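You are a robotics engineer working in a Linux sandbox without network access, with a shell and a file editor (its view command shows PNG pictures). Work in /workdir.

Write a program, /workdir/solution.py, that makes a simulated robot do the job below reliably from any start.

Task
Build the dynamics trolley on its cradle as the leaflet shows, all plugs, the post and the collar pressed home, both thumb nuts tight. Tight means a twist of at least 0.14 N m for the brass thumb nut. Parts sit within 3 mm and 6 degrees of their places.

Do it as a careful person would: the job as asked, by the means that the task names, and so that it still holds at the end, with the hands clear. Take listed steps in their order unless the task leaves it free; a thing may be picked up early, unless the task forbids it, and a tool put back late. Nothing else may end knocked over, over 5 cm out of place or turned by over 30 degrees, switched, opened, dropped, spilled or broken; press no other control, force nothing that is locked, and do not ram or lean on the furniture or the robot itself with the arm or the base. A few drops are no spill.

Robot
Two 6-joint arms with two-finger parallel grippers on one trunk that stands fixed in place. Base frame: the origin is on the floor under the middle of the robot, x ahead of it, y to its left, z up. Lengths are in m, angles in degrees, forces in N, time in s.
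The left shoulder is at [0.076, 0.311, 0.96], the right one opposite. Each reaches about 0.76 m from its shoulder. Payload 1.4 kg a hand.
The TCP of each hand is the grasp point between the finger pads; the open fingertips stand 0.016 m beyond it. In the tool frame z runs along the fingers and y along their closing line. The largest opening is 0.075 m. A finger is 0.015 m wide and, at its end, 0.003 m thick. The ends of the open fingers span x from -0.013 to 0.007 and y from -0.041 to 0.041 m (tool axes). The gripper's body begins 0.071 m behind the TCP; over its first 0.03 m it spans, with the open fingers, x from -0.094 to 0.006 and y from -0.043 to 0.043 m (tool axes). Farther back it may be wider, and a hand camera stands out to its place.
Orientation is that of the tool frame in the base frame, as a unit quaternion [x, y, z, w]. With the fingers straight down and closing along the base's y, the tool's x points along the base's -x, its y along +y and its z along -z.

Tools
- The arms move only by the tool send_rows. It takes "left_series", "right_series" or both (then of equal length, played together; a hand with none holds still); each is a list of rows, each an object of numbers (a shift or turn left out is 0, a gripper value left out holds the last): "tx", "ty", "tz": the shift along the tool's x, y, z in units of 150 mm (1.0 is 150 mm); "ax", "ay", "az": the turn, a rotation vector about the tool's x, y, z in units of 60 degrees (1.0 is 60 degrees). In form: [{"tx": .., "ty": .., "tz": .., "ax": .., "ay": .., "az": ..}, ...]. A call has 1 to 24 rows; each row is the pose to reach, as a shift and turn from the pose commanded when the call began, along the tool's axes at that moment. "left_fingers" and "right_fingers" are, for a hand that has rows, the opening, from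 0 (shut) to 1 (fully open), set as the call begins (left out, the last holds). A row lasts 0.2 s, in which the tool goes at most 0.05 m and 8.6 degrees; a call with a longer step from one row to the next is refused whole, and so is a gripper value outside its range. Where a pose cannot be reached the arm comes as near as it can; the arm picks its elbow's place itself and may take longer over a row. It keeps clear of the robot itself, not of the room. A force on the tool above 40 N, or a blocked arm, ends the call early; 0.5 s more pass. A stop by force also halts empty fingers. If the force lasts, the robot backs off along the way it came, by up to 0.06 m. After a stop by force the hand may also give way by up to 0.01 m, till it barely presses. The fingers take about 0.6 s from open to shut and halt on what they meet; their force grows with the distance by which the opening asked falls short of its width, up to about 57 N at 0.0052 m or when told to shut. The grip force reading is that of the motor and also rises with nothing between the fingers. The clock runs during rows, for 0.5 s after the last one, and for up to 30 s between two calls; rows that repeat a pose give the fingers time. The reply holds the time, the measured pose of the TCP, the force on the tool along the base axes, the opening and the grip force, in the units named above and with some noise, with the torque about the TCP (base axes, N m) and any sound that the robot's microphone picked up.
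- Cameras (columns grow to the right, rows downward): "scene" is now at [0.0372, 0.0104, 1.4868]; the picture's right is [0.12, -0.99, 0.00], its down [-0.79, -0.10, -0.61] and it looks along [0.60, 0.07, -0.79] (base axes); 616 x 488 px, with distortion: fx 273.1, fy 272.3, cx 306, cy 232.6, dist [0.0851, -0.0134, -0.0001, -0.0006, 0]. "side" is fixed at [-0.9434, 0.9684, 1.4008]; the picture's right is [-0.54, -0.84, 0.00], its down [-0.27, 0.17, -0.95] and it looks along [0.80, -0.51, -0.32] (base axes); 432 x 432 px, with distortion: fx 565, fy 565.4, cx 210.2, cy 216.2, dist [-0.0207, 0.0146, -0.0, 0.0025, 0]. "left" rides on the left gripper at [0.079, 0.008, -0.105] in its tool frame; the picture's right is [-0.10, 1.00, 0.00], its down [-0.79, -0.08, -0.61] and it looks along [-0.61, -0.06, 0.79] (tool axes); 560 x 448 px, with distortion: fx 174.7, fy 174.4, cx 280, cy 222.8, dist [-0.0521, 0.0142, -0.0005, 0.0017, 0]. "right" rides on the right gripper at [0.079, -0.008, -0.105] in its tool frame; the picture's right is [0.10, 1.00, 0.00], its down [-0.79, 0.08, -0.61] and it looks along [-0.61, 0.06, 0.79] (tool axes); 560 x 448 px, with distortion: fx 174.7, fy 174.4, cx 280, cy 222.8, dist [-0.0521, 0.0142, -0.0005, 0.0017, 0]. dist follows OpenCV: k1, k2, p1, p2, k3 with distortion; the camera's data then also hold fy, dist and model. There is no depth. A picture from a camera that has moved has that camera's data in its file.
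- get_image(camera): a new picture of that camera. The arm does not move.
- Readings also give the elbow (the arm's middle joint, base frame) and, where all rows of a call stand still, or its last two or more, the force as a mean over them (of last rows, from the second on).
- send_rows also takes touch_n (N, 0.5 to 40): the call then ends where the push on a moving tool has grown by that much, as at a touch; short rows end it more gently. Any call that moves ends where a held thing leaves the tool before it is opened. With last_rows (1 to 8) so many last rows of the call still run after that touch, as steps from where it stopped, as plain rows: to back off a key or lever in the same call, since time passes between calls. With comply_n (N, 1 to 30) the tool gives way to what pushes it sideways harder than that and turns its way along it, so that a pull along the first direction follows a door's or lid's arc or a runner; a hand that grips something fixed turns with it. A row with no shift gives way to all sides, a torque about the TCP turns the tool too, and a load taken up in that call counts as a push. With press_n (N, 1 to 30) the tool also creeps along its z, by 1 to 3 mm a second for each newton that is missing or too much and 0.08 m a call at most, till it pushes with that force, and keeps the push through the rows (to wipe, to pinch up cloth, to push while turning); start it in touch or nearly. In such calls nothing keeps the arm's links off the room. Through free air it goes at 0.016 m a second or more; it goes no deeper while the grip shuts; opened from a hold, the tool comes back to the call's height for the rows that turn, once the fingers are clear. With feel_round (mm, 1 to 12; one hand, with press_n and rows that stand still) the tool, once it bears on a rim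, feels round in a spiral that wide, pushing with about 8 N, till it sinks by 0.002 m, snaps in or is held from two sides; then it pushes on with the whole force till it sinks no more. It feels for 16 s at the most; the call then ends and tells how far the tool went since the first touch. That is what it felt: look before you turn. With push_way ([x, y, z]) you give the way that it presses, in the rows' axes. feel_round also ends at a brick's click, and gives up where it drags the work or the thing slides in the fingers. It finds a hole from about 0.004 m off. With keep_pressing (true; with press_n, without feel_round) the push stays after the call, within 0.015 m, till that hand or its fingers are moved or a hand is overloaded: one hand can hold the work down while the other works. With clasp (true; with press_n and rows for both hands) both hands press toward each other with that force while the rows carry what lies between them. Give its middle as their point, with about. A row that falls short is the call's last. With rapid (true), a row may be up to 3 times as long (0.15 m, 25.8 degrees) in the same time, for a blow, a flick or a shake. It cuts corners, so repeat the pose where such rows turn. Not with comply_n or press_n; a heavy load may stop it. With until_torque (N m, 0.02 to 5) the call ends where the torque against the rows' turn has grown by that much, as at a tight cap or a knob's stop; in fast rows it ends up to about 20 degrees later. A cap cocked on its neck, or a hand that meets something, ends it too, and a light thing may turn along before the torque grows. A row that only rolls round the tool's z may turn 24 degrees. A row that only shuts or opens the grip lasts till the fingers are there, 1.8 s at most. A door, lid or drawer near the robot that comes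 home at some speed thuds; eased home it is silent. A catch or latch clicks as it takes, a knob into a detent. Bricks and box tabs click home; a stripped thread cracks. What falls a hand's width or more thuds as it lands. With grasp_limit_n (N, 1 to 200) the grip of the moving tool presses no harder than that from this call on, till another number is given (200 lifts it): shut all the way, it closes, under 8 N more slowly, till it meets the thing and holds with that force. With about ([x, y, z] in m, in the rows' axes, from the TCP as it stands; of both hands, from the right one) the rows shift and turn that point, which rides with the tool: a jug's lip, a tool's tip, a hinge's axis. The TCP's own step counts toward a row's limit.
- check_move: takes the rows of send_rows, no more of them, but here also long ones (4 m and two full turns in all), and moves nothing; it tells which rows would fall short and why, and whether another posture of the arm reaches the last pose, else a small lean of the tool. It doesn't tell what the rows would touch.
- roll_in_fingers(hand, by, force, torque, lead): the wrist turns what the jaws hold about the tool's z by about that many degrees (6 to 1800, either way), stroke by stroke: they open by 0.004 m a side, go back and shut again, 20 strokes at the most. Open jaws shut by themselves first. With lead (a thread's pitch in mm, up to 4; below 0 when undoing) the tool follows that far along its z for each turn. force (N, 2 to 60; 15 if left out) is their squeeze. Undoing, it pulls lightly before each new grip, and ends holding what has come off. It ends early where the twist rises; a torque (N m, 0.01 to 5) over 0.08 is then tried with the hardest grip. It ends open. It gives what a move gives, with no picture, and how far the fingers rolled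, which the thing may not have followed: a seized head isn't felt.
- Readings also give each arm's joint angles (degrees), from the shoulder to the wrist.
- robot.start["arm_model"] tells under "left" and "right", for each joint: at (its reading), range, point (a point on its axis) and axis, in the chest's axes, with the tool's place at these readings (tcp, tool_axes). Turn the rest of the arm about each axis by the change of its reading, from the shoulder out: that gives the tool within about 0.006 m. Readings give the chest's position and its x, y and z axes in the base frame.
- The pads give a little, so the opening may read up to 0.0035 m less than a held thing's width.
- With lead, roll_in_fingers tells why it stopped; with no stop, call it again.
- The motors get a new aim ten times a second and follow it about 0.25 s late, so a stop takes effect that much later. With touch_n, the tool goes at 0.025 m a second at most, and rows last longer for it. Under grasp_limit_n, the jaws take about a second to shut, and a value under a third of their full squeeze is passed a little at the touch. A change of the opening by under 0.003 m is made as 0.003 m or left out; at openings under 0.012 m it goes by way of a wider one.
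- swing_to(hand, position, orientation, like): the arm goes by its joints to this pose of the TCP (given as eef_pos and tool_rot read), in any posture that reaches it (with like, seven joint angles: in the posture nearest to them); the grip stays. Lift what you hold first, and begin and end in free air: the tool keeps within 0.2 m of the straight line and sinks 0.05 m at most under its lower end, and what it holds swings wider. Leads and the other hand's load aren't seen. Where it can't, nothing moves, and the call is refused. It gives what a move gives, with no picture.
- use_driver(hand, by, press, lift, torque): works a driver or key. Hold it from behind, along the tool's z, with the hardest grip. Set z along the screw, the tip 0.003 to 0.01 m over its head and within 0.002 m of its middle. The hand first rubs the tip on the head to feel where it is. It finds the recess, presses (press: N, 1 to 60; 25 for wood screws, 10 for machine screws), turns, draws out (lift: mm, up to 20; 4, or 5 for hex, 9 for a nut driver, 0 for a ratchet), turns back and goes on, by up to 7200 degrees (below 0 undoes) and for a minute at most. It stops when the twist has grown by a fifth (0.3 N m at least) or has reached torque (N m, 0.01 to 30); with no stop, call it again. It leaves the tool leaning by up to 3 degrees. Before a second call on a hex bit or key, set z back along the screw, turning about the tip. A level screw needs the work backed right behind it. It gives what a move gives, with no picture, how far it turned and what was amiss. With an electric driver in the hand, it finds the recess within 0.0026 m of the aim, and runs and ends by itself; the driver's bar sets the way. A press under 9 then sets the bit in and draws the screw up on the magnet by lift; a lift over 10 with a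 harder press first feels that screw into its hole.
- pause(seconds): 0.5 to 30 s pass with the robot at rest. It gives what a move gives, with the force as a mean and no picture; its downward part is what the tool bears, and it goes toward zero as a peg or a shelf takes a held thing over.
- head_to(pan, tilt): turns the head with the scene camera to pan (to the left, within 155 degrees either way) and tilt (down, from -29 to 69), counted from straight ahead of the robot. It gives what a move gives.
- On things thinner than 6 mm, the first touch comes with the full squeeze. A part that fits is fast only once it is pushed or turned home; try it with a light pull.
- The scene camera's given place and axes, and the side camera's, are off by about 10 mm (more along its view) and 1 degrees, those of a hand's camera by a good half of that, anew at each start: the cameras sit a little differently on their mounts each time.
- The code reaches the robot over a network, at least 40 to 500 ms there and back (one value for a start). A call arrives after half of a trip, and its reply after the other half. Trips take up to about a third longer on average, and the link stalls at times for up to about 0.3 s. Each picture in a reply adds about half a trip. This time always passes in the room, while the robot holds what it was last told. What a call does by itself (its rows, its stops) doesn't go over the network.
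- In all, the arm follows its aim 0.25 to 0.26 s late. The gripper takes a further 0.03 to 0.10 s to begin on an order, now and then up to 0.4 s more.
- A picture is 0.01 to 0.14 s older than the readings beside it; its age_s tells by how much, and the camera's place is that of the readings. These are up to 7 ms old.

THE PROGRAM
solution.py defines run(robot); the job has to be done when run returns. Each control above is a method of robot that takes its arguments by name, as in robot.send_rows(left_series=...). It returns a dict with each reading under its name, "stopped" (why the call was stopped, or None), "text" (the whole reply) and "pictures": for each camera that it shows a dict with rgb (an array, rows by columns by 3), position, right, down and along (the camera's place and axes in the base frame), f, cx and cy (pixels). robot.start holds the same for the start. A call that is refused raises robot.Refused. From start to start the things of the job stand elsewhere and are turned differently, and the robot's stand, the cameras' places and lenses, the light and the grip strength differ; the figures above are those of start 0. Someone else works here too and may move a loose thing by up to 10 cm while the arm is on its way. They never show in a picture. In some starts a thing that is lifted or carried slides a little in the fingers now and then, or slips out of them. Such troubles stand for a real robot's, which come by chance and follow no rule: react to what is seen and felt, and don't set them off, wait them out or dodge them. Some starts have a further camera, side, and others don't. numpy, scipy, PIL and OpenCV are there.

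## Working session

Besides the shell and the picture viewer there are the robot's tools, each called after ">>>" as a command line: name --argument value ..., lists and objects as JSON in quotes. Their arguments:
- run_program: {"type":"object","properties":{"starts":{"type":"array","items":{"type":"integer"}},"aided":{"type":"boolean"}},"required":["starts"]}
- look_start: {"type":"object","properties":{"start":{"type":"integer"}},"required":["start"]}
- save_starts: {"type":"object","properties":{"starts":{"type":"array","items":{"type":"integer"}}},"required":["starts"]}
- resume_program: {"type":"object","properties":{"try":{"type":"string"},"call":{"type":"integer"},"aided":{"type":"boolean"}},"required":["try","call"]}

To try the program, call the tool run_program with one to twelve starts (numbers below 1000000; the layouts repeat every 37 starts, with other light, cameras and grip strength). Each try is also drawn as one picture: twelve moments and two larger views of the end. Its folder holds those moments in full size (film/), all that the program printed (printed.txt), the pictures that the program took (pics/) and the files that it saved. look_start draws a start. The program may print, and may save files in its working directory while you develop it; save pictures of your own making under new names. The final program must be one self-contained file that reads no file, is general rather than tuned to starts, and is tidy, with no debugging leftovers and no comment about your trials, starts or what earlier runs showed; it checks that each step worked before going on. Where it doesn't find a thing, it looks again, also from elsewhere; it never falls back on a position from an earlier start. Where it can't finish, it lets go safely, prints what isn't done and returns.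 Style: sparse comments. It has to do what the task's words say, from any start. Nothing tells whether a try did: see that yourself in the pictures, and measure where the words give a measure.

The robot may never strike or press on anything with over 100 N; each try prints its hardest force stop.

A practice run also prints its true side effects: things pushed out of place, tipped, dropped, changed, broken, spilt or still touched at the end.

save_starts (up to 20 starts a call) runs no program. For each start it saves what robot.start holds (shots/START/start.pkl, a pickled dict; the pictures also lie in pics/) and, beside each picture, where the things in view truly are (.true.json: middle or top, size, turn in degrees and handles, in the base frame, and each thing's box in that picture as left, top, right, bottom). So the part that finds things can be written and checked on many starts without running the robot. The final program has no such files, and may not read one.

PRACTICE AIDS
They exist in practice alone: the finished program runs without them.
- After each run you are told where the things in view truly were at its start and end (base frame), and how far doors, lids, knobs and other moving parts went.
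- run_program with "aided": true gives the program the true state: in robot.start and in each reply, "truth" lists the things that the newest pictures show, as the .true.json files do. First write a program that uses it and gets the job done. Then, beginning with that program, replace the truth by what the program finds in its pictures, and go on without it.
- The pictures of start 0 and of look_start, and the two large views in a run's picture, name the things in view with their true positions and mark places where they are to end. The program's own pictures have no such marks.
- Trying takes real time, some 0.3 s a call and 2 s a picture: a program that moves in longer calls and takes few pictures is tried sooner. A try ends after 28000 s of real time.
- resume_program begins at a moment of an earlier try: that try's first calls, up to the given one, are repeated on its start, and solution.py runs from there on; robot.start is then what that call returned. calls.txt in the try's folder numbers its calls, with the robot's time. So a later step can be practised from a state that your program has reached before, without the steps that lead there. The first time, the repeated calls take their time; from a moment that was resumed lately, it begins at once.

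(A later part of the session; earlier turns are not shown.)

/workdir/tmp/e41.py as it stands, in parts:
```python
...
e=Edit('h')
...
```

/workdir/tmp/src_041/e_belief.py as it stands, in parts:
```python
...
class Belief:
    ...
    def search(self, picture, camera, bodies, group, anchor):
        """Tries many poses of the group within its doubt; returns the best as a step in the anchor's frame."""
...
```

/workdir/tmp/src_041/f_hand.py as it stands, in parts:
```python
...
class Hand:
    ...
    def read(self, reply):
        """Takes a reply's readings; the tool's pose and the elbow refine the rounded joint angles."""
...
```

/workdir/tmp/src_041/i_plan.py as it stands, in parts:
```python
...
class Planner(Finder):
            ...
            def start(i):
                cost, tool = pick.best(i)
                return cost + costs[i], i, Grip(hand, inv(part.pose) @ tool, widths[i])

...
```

```bash
cd /workdir; for s in 304 302; do echo == $s; grep -n "EVENTS" -A200 runs/041_start$s/log.txt | grep -v "  look\|sunk\|ready\|swept" | cut -c1-190 | head -70; done
```

```text
== 304
10:#30 63s EVENTS [np.str_('slide'), np.str_('slide')]
11-#36 76s   locate lr 0.65 moved [-0.0 0.0 -0.1][0.8 0.1 -0.0] T[-5.5 -3.9 -1.8]/1 
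12-#39 80s   locate lr 0.62 moved [-0.0 -0.0 0.0][-0.1 0.1 0.0] T[-5.0 -3.0 -1.6]/1 
13-#45 89s   settle 1.48 in 6
17-#62 107s   gauge 12.0 [-1.7 -1.2 14.7]0 T[-6.1 -3.7 12.9]/1 F[-0 0 0]
18-#62 107s ENTER deck True [-1.7 -1.2 14.7]0 T[-6.1 -3.7 12.9]/1 F[-0 0 0] lean 10
19-#65 111s   gauge -0.7 [-1.1 -0.4 1.0]0 T[-6.1 -2.7 -0.1]/0 F[4 -2 6]
20-#66 112s HOME deck True [-0.7 -1.0 2.0]0 T[-6.1 -2.7 -0.1]/0 F[-0 0 -0]
23-#70 116s   locate lr 0.72 moved [-0.6 0.4 -0.3][1.3 -0.2 0.1] T[-5.0 -2.8 -0.8]/0 
24-#70 116s REVIEW deck 0.72 [-0.4 -0.1 0.6]1 T[-5.5 -2.8 -0.2]/0
25-#72 124s DONE 15 deck cpu 14
26-#75 130s PLAN post 2.1 [('r', 11, 30)] 1s
27-#75 130s GRASP [356.5 -369.7 778.1] [-0.00 -0.01 1.00] T[-5.5 -4.3 -0.1]/0
30-#84 145s   closed 10.7/11.2 [-0.2 -1.4 0.1][0.0 -0.3 0.0]
32-#92 161s   locate rl 0.30 moved [0.3 -0.2 0.3][-1.1 -0.4 -0.5] T[-4.5 -1.4 0.6]/1 
33-#95 165s   locate rl 0.42 moved [-0.0 -0.2 0.2][1.4 0.4 -0.3] T[-5.5 -0.5 0.4]/2 
34-#95 165s SLIDE
35-#102 174s   settle 3.05 in 6
39-#122 197s ENTER post False [-1.2 0.7 18.0]1 T[-4.7 1.0 5.8]/1 F[-1 -2 9] lean 29
41-#129 205s   settle 1.87 in 6
45-#148 226s ENTER post False [-1.0 1.8 18.2]2 T[-4.7 1.0 4.8]/2 F[-2 0 8] lean 29
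47-#155 234s   settle 2.75 in 6
51-#174 256s ENTER post False [-0.9 2.3 18.1]2 T[-4.7 1.0 4.8]/2 F[1 2 9] lean 29
53-#181 264s   settle 1.72 in 6
57-#200 286s ENTER post False [-1.9 3.2 18.5]3 T[-5.7 1.0 4.8]/3 F[0 -1 9] lean 29
59-#203 289s   TRUTH mass post [-5 -0 -15] [0.488, 0.051, 0.84] -73.0 1
60-#204 289s   locate rl 0.26 moved [3.5 2.1 -1.8][2.4 -4.2 -0.1] T[-7.3 -1.9 -13.5]/1 
61-#204 289s SLIDE
62-#211 299s   settle 7.73 in 6
65-#212 300s TROUBLE Trouble the post touches too soon lower2295<peck2319<insert2243<bring2679<fit2752<act2901
66-Fitting the post, attempt 1: the post touches too soon.
67-#219 316s    TEXT heard: snap [-5.3 -1.7 23.0]
68-#221 319s DONE 16 post cpu 22
69-The trolley is built.
== 302
13:#32 66s EVENTS [np.str_('slide'), np.str_('far')]
14-#38 80s   locate lr 0.61 moved [-0.1 0.5 -0.3][-0.2 -0.0 0.1] T[-2.5 0.3 0.0]/1 
15-#41 83s   locate lr 0.68 moved [0.1 0.0 0.0][0.6 -0.1 0.0] T[-2.5 -0.8 0.8]/0 
16-#47 91s   settle 1.80 in 6
20-#63 109s ENTER deck False [-3.2 -1.9 16.7]1 T[-3.4 -1.1 19.1]/1 F[-1 1 1] lean 29
25-#80 129s ENTER deck False [0.5 -3.5 17.7]0 T[-1.4 -3.1 20.1]/0 F[-2 2 3] lean 29
27-#88 139s   settle 1.55 in 6
31-#108 160s   gauge 10.3 [-3.8 0.1 10.3]1 T[-5.4 -0.1 11.1]/1 F[1 -0 -0]
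32-#108 160s ENTER deck True [-3.8 0.1 10.3]1 T[-5.4 -0.1 11.1]/1 F[1 -0 -0] lean 29
33-#111 164s   gauge -0.2 [-1.5 -3.0 -1.1]0 T[-3.4 -2.1 0.1]/0 F[1 -1 6]
34-#112 165s HOME deck True [-0.4 -2.8 0.1]0 T[-3.4 -2.1 0.1]/0 F[-2 2 -1]
37-#116 169s   locate lr 0.71 moved [-1.5 -0.2 0.8][0.2 0.0 0.0] T[-2.6 -0.1 0.4]/0 
38-#116 169s REVIEW deck 0.71 [-0.6 -0.8 -0.2]0 T[-3.2 -0.9 0.2]/0
39-#117 176s DONE 15 deck cpu 14
40-#120 182s PLAN post 3.1 [('r', 11, 40)] 3s
41-#120 182s GRASP [402.0 -348.4 778.2] [-0.00 -0.00 1.00] T[-4.0 -1.6 -0.2]/0
44-#127 196s   closed 10.8/11.2 [-0.2 -0.7 0.0][0.3 -0.3 -0.2]
46-#135 212s   locate rl 0.36 moved [0.4 -0.7 -0.1][-0.3 0.9 0.3] T[-2.3 -0.9 0.4]/1 
47-#138 215s   locate rl 0.33 moved [0.0 0.1 -0.0][0.3 0.3 0.2] T[-2.2 -0.3 0.3]/1 
48-#138 215s SLIDE
49-#145 225s   settle 4.00 in 6
52-#146 226s TROUBLE Trouble the post touches too soon lower2295<peck2319<insert2243<bring2679<fit2752<act2901
53-Fitting the post, attempt 1: the post touches too soon.
54-#161 262s   TRUTH trolley deck [-158 -93 -54] [0.38, -0.044, 0.758] -53.0 6
57-#165 271s   TRUTH trolley deck [-186 -80 -65] [0.353, -0.031, 0.747] -54.0 0
59-#165 271s inspect post [389.0 -116.0 758.0] 0.11 [341 -52 770] [0.00 0.00 1.00] T[11.0 21.5 7.5]/4
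63-#171 285s inspect post [397.2 -44.6 758.0] 0.89 [353 -30 770] [0.00 0.00 1.00] T[-1.4 -0.1 7.5]/4
64-#171 285s PLAN post 2.1 [('l', 11, 30)] 1s
65-#171 285s GRASP [353.4 -29.9 769.5] [0.00 0.00 1.00] T[-1.4 -0.1 7.5]/4
68-#186 314s   closed 11.0/11.2 [-1.5 -1.1 -0.5][-0.1 -0.0 0.1]
69-#187 314s   TRUTH trolley deck [-178 -75 -63] [0.358, -0.029, 0.749] -53.0 5
71-#189 318s DROP post [22 -15 0] [363 -30 784]
72-#193 323s TROUBLE Trouble dropped on purpose fall2992<grasp3001<pick_up2640<bring2671<fit2752<act2901
73-Fitting the post, attempt 2: dropped on purpose.
74-#200 338s   TRUTH trolley deck [-172 -75 -65] [0.364, -0.029, 0.747] -53.0 0
78-#204 350s inspect post [305.0 40.0 758.0] 0.49 [305 35 746] [-0.36 -0.93 0.00] T[62.9 -66.0 31.4]/4
79-#204 350s PLAN post 11.0 [('l', 11, 21), ('r', 11, 84)] 1s
80-#204 350s GRASP [305.1 35.0 745.6] [-0.36 -0.93 0.00] T[62.9 -66.0 31.4]/4
81-#207 358s   TRUTH mass post [63 -66 31] [0.368, -0.031, 0.777] -132.0 4
84-#215 369s   settle 12.29 in 4
85-#220 374s   settle 4.40 in 4
86-#221 375s   closed 18.0/11.2 [8.6 -5.3 -8.2][0.1 2.9 0.2]
87-#221 375s TROUBLE Trouble the left fingers do not get to the post close_on1963<close_on2938<grasp1982<grasp2995<pick_up2640<bring2671<fit2752<act2901
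88-Fitting the post, attempt 3: the left fingers do not get to the post.
89-#231 395s   TRUTH trolley deck [-168 -81 -65] [0.367, -0.034, 0.747] -50.0 0
93-#235 403s inspect post [362.0 -41.0 758.0] 0.92 [306 27 746] [0.38 0.92 0.00] T[58.5 -58.9 31.4]/4
94-#235 403s PLAN post 7.3 [('l', 11, 31)] 1s
95-#235 403s GRASP [306.5 26.9 745.6] [0.38 0.92 0.00] T[58.5 -58.9 31.4]/4
96-#237 410s   TRUTH mass post [59 -59 31] [0.365, -0.032, 0.777] -128.0 4
99-#243 418s   settle 1.40 in 3
100-#248 424s   settle 9.48 in 4
101-#253 429s   settle 3.31 in 4
102-#254 430s   closed 17.8/11.2 [7.4 -1.7 -6.2][-0.6 3.7 0.1]
103-#254 430s TROUBLE Trouble the left fingers do not get to the post close_on1963<close_on2938<grasp1982<grasp2995<pick_up2640<bring2671<fit2752<act2901
104-Fitting the post, attempt 4: the left fingers do not get to the post.
105-#264 454s   TRUTH wheel set [8 5 0] [0.423, 0.441, 0.785] -90.0 2
106-#264 454s   TRUTH trolley deck [-176 -82 -66] [0.359, -0.035, 0.747] -47.0 0
110-#268 463s inspect post [356.0 -47.0 758.0] 1.03 [356 -39 770] [0.00 0.00 1.00] T[1.9 5.3 7.5]/3
111-#268 463s PLAN post 2.6 [('l', 11, 30)] 1s
112-#268 463s GRASP [356.1 -39.3 769.5] [0.00 0.00 1.00] T[1.9 5.3 7.5]/3
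113-#272 476s   TRUTH mass post [2 3 8] [0.358, -0.034, 0.777] -126.0 3
116-#279 485s   settle 1.75 in 4
117-#280 487s   closed 11.0/11.2 [2.4 -0.5 0.5][-0.4 0.3 0.1]
119-#287 502s   TRUTH trolley deck [-3 6 16] [0.532, 0.052, 0.829] -14.0 3
120-#288 502s   locate lr 0.28 moved [1.1 -2.1 3.3][-2.9 -1.9 1.2] T[2.5 2.8 5.2]/0 
121-#290 506s   TRUTH trolley deck [-8 4 2] [0.527, 0.05, 0.815] -16.0 1
122-#291 506s   locate lr 0.23 moved [-0.1 -0.6 -0.4][-0.1 0.9 0.4] T[1.9 3.3 6.2]/3 
123-#298 516s   settle 2.43 in 6
126-#301 519s   TRUTH trolley deck [-9 8 -15] [0.526, 0.054, 0.798] -15.0 0
127-#301 519s   gauge inf [-12.8 4.3 -17.1]4 T[-7.6 7.3 -9.0]/5 F[0 -0 8]
```

```bash
cd /workdir; for s in 296 297 298 299 301 305 306 300; do echo == $s; grep -n "DONE 15" -A900 runs/041_start$s/log.txt | grep "inspect\|GRASP\|DROP\|TROUBLE\|PLAN\|closed\|LAY\|SLIDE\|HOME" | cut -d- -f2- | sed 's/\(TROUBLE.*\) [a-z_]*[0-9]*<.*/\1/' | cut -c1-130 | head -42; done
```

```text
== 296
#65 114s PLAN post 3.9 [('r', 11, 40)] 1s
#65 114s GRASP [366.9 -296.4 777.9] [0.00 -0.00 1.00] T[-1.9 -0.6 0.1]/0
#74 128s   closed 11.0/11.2 [1.1 -1.1 -0.2][0.1 -0.0 -0.1]
#76 130s LAY
#76 130s TROUBLE Trouble laid down on purpose
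#92 166s inspect post [524.0 1.0 758.0] -0.26 [569 -80 746] [-0.88 0.48 0.00] T[-212.7 76.7 24.4]/0
#101 193s inspect post [365.0 -1.6 758.0] 0.18 [297 71 746] [-0.19 0.98 -0.00] T[39.9 -99.4 0.4]/90
#109 214s inspect post [524.0 31.0 758.0] -0.18 [521 100 831] [-0.64 0.02 0.77] T[-183.8 -127.9 -85.2]/90
#115 230s inspect post [524.0 61.0 758.0] -0.33 [533 103 831] [-0.60 -0.24 0.77] T[-195.6 -131.5 -85.3]/90
#127 262s inspect post [470.0 4.0 758.0] -0.08 [509 -46 770] [0.00 -0.00 1.00] T[-172.4 17.9 -23.5]/90
#138 287s inspect post [467.0 19.0 758.0] -0.47 [471 -51 746] [-0.12 -0.99 -0.00] T[-133.7 23.0 0.4]/90
#141 294s TROUBLE Trouble the post was not found
#151 314s inspect post [320.0 -32.0 758.0] 3.09 [335 -33 746] [-0.62 -0.78 0.00] T[2.3 5.1 0.4]/90
#151 314s PLAN post 9.2 [('r', 11, 12), ('l', 11, 110)] 1s
#151 314s GRASP [334.7 -33.1 745.6] [-0.62 -0.78 0.00] T[2.3 5.1 0.4]/90
#159 325s   closed 10.6/11.2 [-1.3 -0.7 -0.5][-0.2 -0.3 0.2]
#162 328s DROP post [-3 6 -0] [334 -30 779]
#166 333s TROUBLE Trouble dropped on purpose
#180 367s inspect post [518.0 -2.0 758.0] 0.36 [499 -44 770] [0.00 -0.00 1.00] T[-160.9 17.8 -23.5]/90
#186 379s inspect post [332.1 -33.5 758.0] 2.73 [333 -30 746] [-0.60 -0.80 0.00] T[5.4 3.6 0.4]/90
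#186 379s PLAN post 10.5 [('l', 11, 31)] 1s
#186 379s GRASP [332.6 -29.6 745.6] [-0.60 -0.80 0.00] T[5.4 3.6 0.4]/90
#199 402s   closed 10.6/11.2 [-0.3 0.4 0.2][0.0 0.1 0.3]
#256 475s HOME post True [-0.2 0.2 1.0]1 T[3.9 1.4 1.1]/0 F[-2 3 -0]
== 297
#76 136s PLAN post 1.0 [('r', 11, 10)] 1s
#76 136s GRASP [320.5 -454.0 778.0] [0.00 -0.00 1.00] T[-2.5 -1.0 -0.0]/0
#83 148s   closed 10.7/11.2 [-0.1 0.5 -0.5][-0.1 -0.3 0.2]
#96 176s DROP post [0 -1 8] [435 -54 858]
#100 181s TROUBLE Trouble dropped on purpose
#113 213s inspect post [422.0 49.0 758.0] -0.13 [428 -36 832] [-0.22 0.60 0.77] T[4.7 -17.4 16.5]/0
#119 226s inspect post [328.1 -467.6 758.0] -0.31 [412 -489 770] [-0.00 0.00 1.00] T[20.7 436.4 78.5]/0
#128 254s inspect post [479.0 -59.0 758.0] 0.00 [508 -0 746] [0.17 0.99 0.00] T[-75.1 -52.8 102.4]/0
#138 283s inspect post [422.0 19.0 758.0] -0.12 [428 -44 831] [-0.09 0.64 0.77] T[4.7 -8.9 16.6]/0
#148 311s inspect post [713.0 -188.0 758.0] -0.34 [778 -104 768] [-0.98 -0.22 -0.00] T[-344.7 50.6 80.4]/0
#158 338s inspect post [419.0 -59.0 758.0] -0.21 [410 -64 786] [-0.00 -0.00 1.00] T[119.5 31.0 -5.5]/82
#169 366s inspect post [695.0 -218.0 758.0] -0.41 [784 -292 746] [-0.95 0.31 0.00] T[-126.7 168.1 0.4]/90
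#169 366s TROUBLE Trouble the post was not found
#183 404s inspect post [419.0 55.0 758.0] -0.16 [444 108 770] [-0.00 -0.00 1.00] T[212.8 -232.3 -23.5]/90
#189 417s inspect post [328.1 -467.6 758.0] -0.39 [382 -488 770] [0.00 -0.00 1.00] T[275.4 363.7 -23.5]/90
#197 443s inspect post [419.0 -17.0 758.0] -0.12 [361 11 770] [0.00 -0.00 1.00] T[295.5 -135.2 -23.5]/90
#206 472s inspect post [419.0 25.0 758.0] -0.01 [440 -43 831] [-0.32 0.56 0.77] T[216.6 -81.4 -85.0]/90
#215 496s inspect post [422.0 40.0 758.0] -0.20 [430 -34 831] [-0.18 0.62 0.77] T[227.4 -90.2 -84.9]/90
#222 517s inspect post [713.0 -188.0 758.0] -0.34 [779 -106 768] [-0.97 -0.23 -0.00] T[-122.0 -18.5 -21.6]/90
#230 539s inspect post [269.0 766.0 758.0] -0.00 [276 774 770] [0.00 -0.00 1.00] T[381.1 -897.9 -23.5]/90
#241 568s inspect post [695.0 -215.0 758.0] -0.39 [565 -284 770] [0.00 -0.00 1.00] T[92.1 160.0 -23.5]/90
#251 593s inspect post [422.0 -134.0 758.0] 0.40 [405 -135 784] [0.00 -0.00 1.00] T[252.0 10.5 -38.5]/90
#257 608s inspect post [422.0 -134.0 758.0] -0.10 [402 -151 784] [0.00 -0.00 1.00] T[254.5 26.8 -38.5]/90
#257 608s TROUBLE Trouble the post was not found
#269 636s inspect post [419.0 43.0 758.0] -0.19 [398 38 786] [-0.00 -0.00 1.00] T[258.9 -161.5 -39.5]/90
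#276 656s inspect post [328.1 -467.6 758.0] -0.17 [384 -462 790] [-0.00 -0.00 1.00] T[272.6 337.7 -44.5]/90
#284 680s inspect post [419.0 -41.0 758.0] -0.10 [396 -22 784] [-0.00 -0.00 1.00] T[260.8 -102.2 -38.5]/90
#290 699s inspect post [419.0 -98.0 758.0] 0.00 [403 -124 784] [-0.00 -0.00 1.00] T[254.4 0.1 -38.5]/90
#301 731s inspect post [713.0 -188.0 758.0] -0.34 [807 -112 746] [0.98 0.19 -0.00] T[-150.4 -11.9 0.4]/90
#308 750s inspect post [263.0 766.0 758.0] -0.00 [274 772 770] [-0.00 -0.00 1.00] T[382.7 -896.0 -23.5]/90
#321 790s inspect post [422.0 58.0 758.0] -0.15 [445 109 770] [-0.00 -0.00 1.00] T[212.1 -233.0 -23.5]/90
#332 820s inspect post [695.0 -218.0 758.0] -0.32 [777 -303 746] [0.89 -0.46 -0.00] T[-119.8 178.6 0.4]/90
#332 820s TROUBLE Trouble the post was not found
#344 846s inspect post [425.0 -170.0 758.0] 0.02 [471 -190 770] [-0.00 -0.00 1.00] T[186.4 65.7 -23.5]/90
#351 866s inspect post [328.0 -467.6 758.0] -0.21 [382 -462 792] [-0.00 -0.00 1.00] T[275.3 337.6 -45.5]/90
#358 886s inspect post [419.0 43.0 758.0] -0.19 [396 29 786] [-0.00 -0.00 1.00] T[260.9 -153.4 -39.5]/90
#366 908s inspect post [653.0 -134.0 758.0] -0.28 [452 -55 831] [0.22 -0.60 0.77] T[205.3 -68.7 -84.7]/90
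#375 933s inspect post [452.0 58.0 758.0] -0.23 [400 113 768] [-0.00 -0.00 1.00] T[257.5 -237.4 -22.5]/90
#383 958s inspect post [419.0 -47.0 758.0] -0.10 [359 -17 768] [-0.00 -0.00 1.00] T[298.3 -106.7 -22.5]/90
#393 987s inspect post [713.0 -185.0 758.0] -0.35 [777 -105 768] [0.97 0.23 0.00] T[-120.4 -19.0 -21.6]/90
#404 1020s inspect post [422.0 58.0 758.0] -0.15 [444 107 770] [-0.00 -0.00 1.00] T[213.4 -230.5 -23.5]/90
#411 1042s inspect post [692.0 -218.0 758.0] -0.03 [559 -282 770] [-0.00 -0.00 1.00] T[98.1 158.0 -23.5]/90
== 298
#60 122s PLAN post 4.3 [('r', 11, 50)] 1s
#60 122s GRASP [416.7 -330.0 778.3] [0.00 -0.00 1.00] T[-3.7 -3.0 -0.3]/0
#70 140s   closed 10.4/11.2 [-0.9 0.3 0.1][-0.2 -0.1 0.2]
#73 144s DROP post [5 -9 0] [418 -342 807]
#77 150s TROUBLE Trouble dropped on purpose
#88 171s inspect post [452.0 -374.0 758.0] 0.50 [417 -342 792] [-0.00 0.00 1.00] T[-1.9 -0.0 -0.5]/0
#88 171s PLAN post 4.4 [('r', 11, 50)] 0s
#88 171s GRASP [416.9 -342.0 791.5] [-0.00 0.00 1.00] T[-1.9 -0.0 -0.5]/0
#97 189s   closed 10.8/11.2 [-0.6 -0.1 0.4][-0.3 -0.4 -0.1]
#100 194s DROP post [11 19 0] [426 -324 822]
#104 199s TROUBLE Trouble dropped on purpose
#115 222s inspect post [461.0 -356.0 758.0] 0.70 [423 -325 792] [-0.00 0.00 1.00] T[-1.2 0.9 -0.5]/0
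#115 222s PLAN post 4.4 [('r', 11, 50)] 1s
#115 222s GRASP [423.2 -324.9 791.5] [-0.00 0.00 1.00] T[-1.2 0.9 -0.5]/0
#125 241s   closed 10.8/11.2 [0.0 -0.6 0.5][0.1 0.0 -0.2]
#164 304s HOME post True [-1.3 0.1 -0.7]0 T[-2.7 2.2 0.0]/1 F[-1 -0 -0]
== 299
#56 108s PLAN post 2.6 [('r', 11, 31)] 1s
#56 108s GRASP [372.6 -314.9 778.2] [-0.01 -0.01 1.00] T[-2.6 -4.1 -0.2]/0
#66 125s   closed 10.9/11.2 [-0.1 -0.4 -0.2][0.2 0.1 -0.1]
#78 147s SLIDE
#86 159s TROUBLE Trouble the post touches too soon
#107 208s inspect post [476.0 25.0 758.0] -0.18 [466 -44 770] [0.00 0.00 1.00] T[-133.9 9.5 0.5]/0
#115 232s inspect post [336.0 -31.7 758.0] 0.50 [334 -33 770] [0.00 0.00 1.00] T[-2.1 -0.8 0.5]/0
#115 232s PLAN post 1.3 [('l', 11, 0)] 1s
#115 232s GRASP [334.1 -33.2 769.5] [0.00 0.00 1.00] T[-2.1 -0.8 0.5]/0
#127 257s   closed 10.7/11.2 [1.9 1.7 1.3][-0.4 0.2 -0.0]
#130 262s DROP post [20 -34 0] [352 -63 801]
#134 268s TROUBLE Trouble dropped on purpose
#145 293s inspect post [356.0 -65.0 758.0] 1.81 [322 -60 747] [-0.98 0.18 0.00] T[-2.7 2.6 -0.6]/90
#145 293s PLAN post 9.0 [('r', 11, 21), ('l', 11, 87)] 1s
#145 293s GRASP [321.7 -59.6 746.6] [-0.98 0.18 0.00] T[-2.7 2.6 -0.6]/90
#156 312s   closed 10.9/11.2 [2.7 0.6 -0.3][-0.0 0.7 -0.0]
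#176 343s   closed 10.4/11.2 [-0.4 0.2 0.2][-0.1 -0.1 0.1]
#258 452s HOME post True [-1.9 -2.2 -0.5]1 T[-3.4 -5.4 -0.0]/1 F[-2 0 -2]
== 301
#94 139s PLAN post 1.4 [('r', 11, 20)] 1s
#94 139s GRASP [408.7 -491.1 778.4] [0.00 -0.00 1.00] T[0.3 -1.9 -0.4]/0
#101 150s   closed 10.9/11.2 [-0.0 -0.5 -0.4][-0.1 0.0 0.1]
#104 154s DROP post [19 6 0] [425 -485 808]
#108 158s TROUBLE Trouble dropped on purpose
#119 177s inspect post [461.0 -524.0 758.0] 0.56 [427 -487 792] [0.00 0.00 1.00] T[-2.0 0.7 -0.5]/0
#119 177s PLAN post 1.6 [('r', 11, 10)] 1s
#119 177s GRASP [427.0 -486.7 791.5] [0.00 0.00 1.00] T[-2.0 0.7 -0.5]/0
#131 195s   closed 10.8/11.2 [0.2 -0.8 0.3][0.1 0.2 0.1]
#134 199s DROP post [-2 2 -14] [426 -484 808]
#138 203s TROUBLE Trouble dropped on purpose
#149 226s inspect post [479.0 -521.0 758.0] 2.84 [458 -505 768] [0.82 -0.58 -0.00] T[-7.0 2.1 0.4]/90
#149 226s PLAN post 17.3 [('r', 11, 60), ('l', 11, 68)] 1s
#149 226s GRASP [458.0 -505.1 767.6] [0.82 -0.58 -0.00] T[-7.0 2.1 0.4]/90
#166 249s   closed 17.9/11.2 [-1.9 -4.4 0.0][1.5 -0.5 0.1]
#166 249s TROUBLE Trouble the right fingers do not get to the post
#180 274s inspect post [521.0 -491.0 758.0] 2.44 [460 -502 767] [0.83 -0.56 -0.00] T[-6.4 3.4 1.4]/90
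#180 274s PLAN post inf [] 1s
#180 274s TROUBLE Trouble no grip brings the post to its place
#192 300s inspect post [521.0 -491.0 758.0] 0.94 [458 -503 767] [0.82 -0.57 0.00] T[-4.4 4.2 1.4]/90
#192 300s PLAN post inf [] 1s
#192 300s TROUBLE Trouble no grip brings the post to its place
#203 320s inspect post [521.0 -491.0 758.0] 2.29 [461 -503 767] [0.82 -0.57 0.00] T[-6.7 4.1 1.4]/90
#203 320s PLAN post inf [] 1s
#203 320s TROUBLE Trouble no grip brings the post to its place
#214 343s inspect post [521.0 -494.0 758.0] 0.96 [459 -504 767] [0.81 -0.59 0.00] T[-5.3 5.5 1.4]/90
#214 343s PLAN post inf [] 1s
#214 343s TROUBLE Trouble no grip brings the post to its place
#225 363s inspect post [521.0 -494.0 758.0] 2.36 [460 -503 767] [0.82 -0.57 0.00] T[-6.3 3.7 1.4]/90
#225 363s PLAN post inf [] 1s
#225 363s TROUBLE Trouble no grip brings the post to its place
#236 386s inspect post [479.0 -524.0 758.0] 1.23 [461 -504 767] [0.82 -0.58 0.00] T[-6.7 5.2 1.4]/90
#236 386s PLAN post inf [] 1s
#236 386s TROUBLE Trouble no grip brings the post to its place
== 305
#75 124s PLAN post 3.0 [('r', 11, 40)] 1s
#75 124s GRASP [458.3 -404.6 778.3] [-0.00 -0.00 1.00] T[-7.3 -0.4 -0.3]/0
#86 140s   closed 10.9/11.2 [1.2 -0.5 -0.0][0.1 0.1 0.3]
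#88 143s LAY
#88 143s TROUBLE Trouble laid down on purpose
#107 191s inspect post [584.0 -104.0 758.0] -0.33 [598 -145 770] [0.00 0.00 1.00] T[-164.7 23.4 0.5]/0
#114 208s inspect post [441.0 -121.8 758.0] 0.13 [443 -123 770] [-0.00 0.00 1.00] T[-9.6 1.3 0.5]/0
#122 231s inspect post [584.0 -74.0 758.0] 0.13 [536 -139 770] [-0.00 0.00 1.00] T[-103.0 17.2 0.5]/0
#129 250s inspect post [422.0 -695.0 758.0] -0.31 [439 -412 782] [-0.28 -0.58 0.77] T[-6.0 290.0 -11.6]/0
#139 272s inspect post [530.0 -56.0 758.0] -0.17 [528 -136 770] [-0.00 0.00 1.00] T[-95.1 14.0 0.5]/0
#147 294s inspect post [530.0 4.0 758.0] -0.50 [460 -390 774] [0.03 0.64 0.77] T[-26.8 267.9 -4.2]/0
#157 317s inspect post [407.0 -665.0 758.0] -0.00 [490 -735 768] [-0.67 0.75 0.00] T[-57.2 612.8 2.4]/0
#168 342s inspect post [530.0 -17.0 758.0] -0.66 [508 12 770] [-0.00 0.00 1.00] T[-75.2 -134.1 0.5]/0
#175 355s inspect post [560.0 -164.0 758.0] 0.37 [628 -164 746] [-1.00 0.01 -0.00] T[-195.4 42.4 24.4]/0
#181 372s inspect post [449.0 760.0 758.0] -0.18 [402 788 770] [-0.00 0.00 1.00] T[30.8 -909.6 0.5]/0
#188 388s inspect post [560.0 -164.0 758.0] 0.29 [642 -164 746] [-1.00 -0.04 -0.00] T[-209.4 42.1 24.4]/0
#188 388s PLAN post inf [] 1s
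#188 388s TROUBLE Trouble no grip brings the post to its place
#203 426s inspect post [584.0 -47.0 758.0] -0.45 [526 -129 770] [-0.00 0.00 1.00] T[-92.6 6.7 0.5]/0
#211 447s inspect post [632.2 -161.3 758.0] -0.17 [568 -155 770] [-0.00 0.00 1.00] T[-135.4 32.8 0.5]/0
#218 466s inspect post [584.0 -17.0 758.0] -0.32 [528 69 746] [-0.11 0.99 0.00] T[-95.3 -190.6 24.4]/0
#226 487s inspect post [590.0 -113.0 758.0] 0.19 [569 -168 746] [-1.00 0.08 0.00] T[-135.6 46.4 24.4]/0
#236 510s inspect post [581.0 -80.0 758.0] 0.45 [607 -162 746] [-0.99 -0.13 -0.00] T[-174.3 40.0 24.4]/0
#236 510s PLAN post inf [] 1s
#236 510s TROUBLE Trouble no grip brings the post to its place
#249 540s inspect post [584.0 -47.0 758.0] 0.21 [566 -115 792] [-0.00 0.00 1.00] T[-133.5 -6.7 -21.5]/0
#255 550s inspect post [597.7 -159.3 758.0] -0.02 [681 -222 768] [0.66 -0.75 -0.00] T[-247.7 100.4 2.4]/0
#262 567s inspect post [443.0 -125.0 758.0] -0.18 [441 -122 770] [0.00 0.00 1.00] T[-7.7 0.1 0.5]/0
#270 587s inspect post [584.0 -119.0 758.0] 0.04 [637 -162 746] [-1.00 -0.08 -0.00] T[-203.7 39.6 24.4]/0
#279 609s inspect post [581.0 -77.0 758.0] -0.08 [562 -157 770] [0.00 0.00 1.00] T[-129.4 35.3 0.5]/0
#285 622s inspect post [530.0 -59.0 758.0] -0.17 [530 -55 770] [0.00 0.00 1.00] T[-96.5 -67.3 0.5]/0
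#291 638s inspect post [692.0 -284.0 758.0] -0.21 [630 -271 792] [0.00 0.00 1.00] T[-197.2 149.3 -21.5]/0
#301 662s inspect post [581.0 -101.0 758.0] 0.16 [571 -177 770] [0.00 0.00 1.00] T[-137.6 54.9 0.5]/0
#308 680s inspect post [647.0 -122.0 758.0] -0.02 [563 -163 770] [-0.00 0.00 1.00] T[-129.5 40.8 0.5]/0
#311 687s TROUBLE Trouble the post was not found
#322 711s inspect post [584.0 -47.0 758.0] -0.11 [553 -137 786] [-0.00 0.00 1.00] T[-120.2 15.1 -15.5]/0
#328 724s inspect post [597.7 -159.2 758.0] -0.21 [535 -164 770] [-0.00 0.00 1.00] T[-102.5 41.8 -0.5]/0
#334 738s inspect post [584.0 -116.0 758.0] 0.06 [579 -170 770] [-0.00 0.00 1.00] T[-146.0 48.1 0.5]/0
#341 754s inspect post [446.0 -125.0 758.0] -0.12 [441 -121 770] [-0.00 0.00 1.00] T[-8.1 -0.6 -0.5]/0
#354 792s inspect post [647.0 -131.0 758.0] 0.34 [570 -147 770] [-0.00 0.00 1.00] T[-137.4 24.9 -0.5]/0
#361 812s inspect post [581.0 -80.0 758.0] -0.08 [555 -159 770] [-0.00 0.00 1.00] T[-121.9 37.3 -0.5]/0
#370 836s inspect post [530.0 -113.0 758.0] 0.76 [442 -121 770] [0.00 0.00 1.00] T[-9.4 -0.7 -0.5]/0
== 306
#101 178s PLAN post 2.3 [('r', 11, 30)] 2s
#101 178s GRASP [323.3 -343.4 777.9] [-0.00 0.00 1.00] T[-6.3 -3.6 0.1]/0
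#112 199s   closed 10.9/11.2 [0.2 -1.3 0.2][0.2 -0.1 -0.1]
#123 222s SLIDE
#131 235s TROUBLE Trouble the post touches too soon
#150 284s inspect post [323.0 -29.0 758.0] 2.56 [341 -35 746] [-0.01 -1.00 0.00] T[-6.1 -3.4 0.4]/90
#150 284s PLAN post 7.2 [('r', 11, 40)] 2s
#150 284s GRASP [341.1 -34.6 745.6] [-0.01 -1.00 0.00] T[-6.1 -3.4 0.4]/90
#160 304s   closed 10.5/11.2 [-0.4 0.0 0.9][0.2 -0.7 -0.3]
#162 307s LAY
#162 307s TROUBLE Trouble laid down on purpose
#179 350s inspect post [299.0 -8.0 758.0] 2.00 [317 -4 746] [0.68 -0.73 -0.00] T[-2.0 -2.9 0.4]/90
#179 350s PLAN post 6.7 [('r', 11, 30)] 1s
#179 350s GRASP [317.0 -4.1 745.6] [0.68 -0.73 -0.00] T[-2.0 -2.9 0.4]/90
#189 370s   closed 10.5/11.2 [0.2 -1.1 0.3][0.2 0.5 0.1]
#491 771s TROUBLE Trouble the post does not go in
#496 780s PLAN post 3.5 [('r', 11, 60)] 0s
#783 1154s TROUBLE Trouble the post does not go in
#788 1163s PLAN post 4.0 [('r', 11, 65)] 0s
#935 1363s TROUBLE Trouble the post has come out of its seat
#952 1409s inspect post [488.0 -59.0 758.0] 0.26 [521 -85 770] [0.00 0.00 1.00] T[-200.1 86.0 -23.5]/90
#961 1441s inspect post [313.9 3.1 758.0] 2.05 [322 7 746] [-0.54 0.84 0.00] T[-1.5 -5.6 0.4]/90
#961 1441s PLAN post 7.2 [('l', 11, 40)] 1s
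#961 1441s GRASP [322.5 6.6 745.6] [-0.54 0.84 0.00] T[-1.5 -5.6 0.4]/90
#970 1460s   closed 10.1/11.2 [-1.4 0.5 0.1][-0.0 -0.3 -0.2]
#1010 1526s HOME post True [-0.3 -0.1 0.7]1 T[-0.8 -4.7 1.1]/1 F[2 0 0]
== 300
#71 115s PLAN post 1.0 [('r', 11, 10)] 1s
#71 115s GRASP [309.2 -468.9 778.1] [0.00 -0.00 1.00] T[-4.2 -0.1 -0.1]/0
#81 129s   closed 10.6/11.2 [0.5 -0.5 0.6][0.1 0.0 -0.0]
#84 134s DROP post [33 22 0] [338 -448 809]
#88 138s TROUBLE Trouble dropped on purpose
#99 156s inspect post [362.0 -482.0 758.0] 0.65 [338 -449 792] [0.00 -0.00 1.00] T[-3.6 0.8 -0.5]/0
#99 156s PLAN post 1.2 [('r', 11, 10)] 1s
#99 156s GRASP [337.6 -448.8 791.5] [0.00 -0.00 1.00] T[-3.6 0.8 -0.5]/0
#107 169s   closed 10.8/11.2 [-0.6 -1.3 -0.2][0.1 -0.1 -0.0]
#120 194s DROP post [2 -1 8] [443 -55 863]
#124 198s TROUBLE Trouble dropped on purpose
#138 230s inspect post [344.0 -62.0 758.0] 0.02 [330 -63 770] [0.00 -0.00 1.00] T[3.1 4.4 -23.5]/90
#146 252s inspect post [350.6 -468.1 758.0] -0.32 [379 -510 770] [0.00 -0.00 1.00] T[-46.4 451.4 -23.5]/90
#153 269s inspect post [314.0 -65.0 758.0] 0.58 [339 -69 746] [0.98 0.19 -0.00] T[-6.4 9.7 0.4]/90
#153 269s PLAN post 10.6 [('r', 11, 30), ('l', 11, 109)] 1s
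#153 269s GRASP [339.4 -68.7 745.6] [0.98 0.19 -0.00] T[-6.4 9.7 0.4]/90
#161 282s   closed 10.6/11.2 [1.0 -0.1 -0.4][0.2 0.3 -0.2]
#177 307s   closed 13.3/11.2 [0.3 -0.9 -1.4][0.4 -0.4 0.0]
#177 307s TROUBLE Trouble the left fingers missed the post
#181 313s PLAN post 7.1 [('r', 11, 75), ('l', 11, 65)] 1s
#202 342s   closed 15.5/11.2 [-2.3 -0.5 -3.7][0.3 -0.4 0.1]
#202 342s TROUBLE Trouble the left fingers missed the post
#206 348s PLAN post 7.7 [('r', 11, 74), ('l', 11, 67)] 1s
#224 377s   closed 13.7/11.2 [0.3 -0.4 -1.0][0.3 -0.5 -0.1]
#224 377s TROUBLE Trouble the left fingers missed the post
#244 428s inspect post [422.0 -68.0 758.0] -0.44 [395 -116 786] [0.00 -0.00 1.00] T[-94.5 -56.0 -39.5]/90
#250 444s inspect post [296.3 -175.5 758.0] 1.24 [304 -178 746] [0.58 -0.81 0.00] T[-2.6 5.5 0.4]/90
#250 444s PLAN post 8.9 [('r', 11, 11)] 1s
#250 444s GRASP [303.6 -177.5 745.6] [0.58 -0.81 0.00] T[-2.6 5.5 0.4]/90
#260 457s   closed 10.6/11.2 [0.7 -0.8 0.6][0.2 -0.0 0.1]
#318 535s HOME post True [-1.9 0.3 1.7]0 T[-0.4 6.7 1.1]/2 F[-2 -1 -0]
```

```bash
cd /workdir; python3 - <<'E'
import glob,re
for f in sorted(glob.glob('runs/03[679]_*/log.txt')+glob.glob('runs/040_*/log.txt')):
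    t=open(f).read(); m=re.search(r'PLAN post',t)
    if not m: continue
    t=t[m.start():]; e=re.search(r'DONE \d+ post|FAILED post',t); t=t[:e.start()] if e else t
    L=[l for l in t.split('\n') if 'sunk' in l or 'ENTER' in l or 'ready' in l]
    out=[]
    for a,b,c in zip(L,L[1:],L[2:]):
        if 'ready' in a and 'ENTER' in c:
            g=lambda l:re.search(r'\[\S+ \S+ (\S+)\]',l)[1]
            out.append(f"{g(a)}>{g(b)}>{g(c)}{'*' if 'True' in c else ''}")
    print(f[5:17],' '.join(out[:6]),len(out))
E
```

```text
036_start148 17.4>11.1>1.0* 1
036_start149 19.7>8.9>3.0* 1
036_start153 20.0>8.6>1.2* 1
036_start155 16.5>11.5>1.9* 1
036_start156 17.5>13.6>12.1 19.3>13.6>12.1 18.9>14.1>4.9* 3
036_start159 13.8>9.5>0.2* 1
036_start164 18.9>11.8>2.7* 1
037_start189 17.8>9.9>4.3* 1
037_start195 18.7>9.7>3.1* 1
037_start197 18.2>12.7>12.2 15.2>9.3>3.4* 2
037_start202 18.9>14.7>9.2 20.7>13.1>10.1 20.4>13.4>10.2 19.6>14.0>11.4 18.3>12.1>9.3 19.5>13.3>10.0 11
037_start203 19.3>11.1>4.1* 1
037_start205 20.5>13.4>3.3* 1
037_start208 13.7>9.0>7.5 18.2>9.1>0.2* 2
037_start211 17.3>9.1>3.3* 1
037_start216 17.3>10.9>7.8 19.6>8.7>0.1* 2
037_start219 18.5>9.4>1.6* 1
037_start220 16.7>11.5>2.6* 1
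039_start225 15.3>11.3>10.2 19.3>11.8>10.2 19.3>10.2>8.8 23.3>10.5>9.3 18.0>11.3>9.1 20.3>11.0>9.4 7
039_start235 34.6>34.0>34.2 34.3>33.7>34.1 34.0>33.6>33.7 32.6>31.6>31.1 24.0>22.2>16.5 19.3>12.3>3.3 24
039_start241 18.4>13.1>11.6 17.3>10.4>4.1* 2
039_start242 19.5>12.1>2.3* 1
039_start244 17.3>10.4>1.9* 1
039_start247 19.5>8.6>-0.1* 1
039_start249 19.5>9.1>1.6* 1
039_start250 17.5>11.5>9.6 18.7>10.2>0.3* 2
039_start251 18.3>10.1>3.5* 1
039_start258 20.2>9.3>2.8* 1
040_start260  0
040_start261  0
040_start262 16.0>11.8>9.8 19.6>13.3>3.4* 2
040_start264  0
040_start265  0
040_start267 19.0>11.4>-2.0 14.8>11.9>-2.1 19.3>14.0>-2.4 13.9>12.5>-2.6 18.7>12.0>-5.2 18.2>9.0>-5.6 13
040_start268  0
040_start276  0
```

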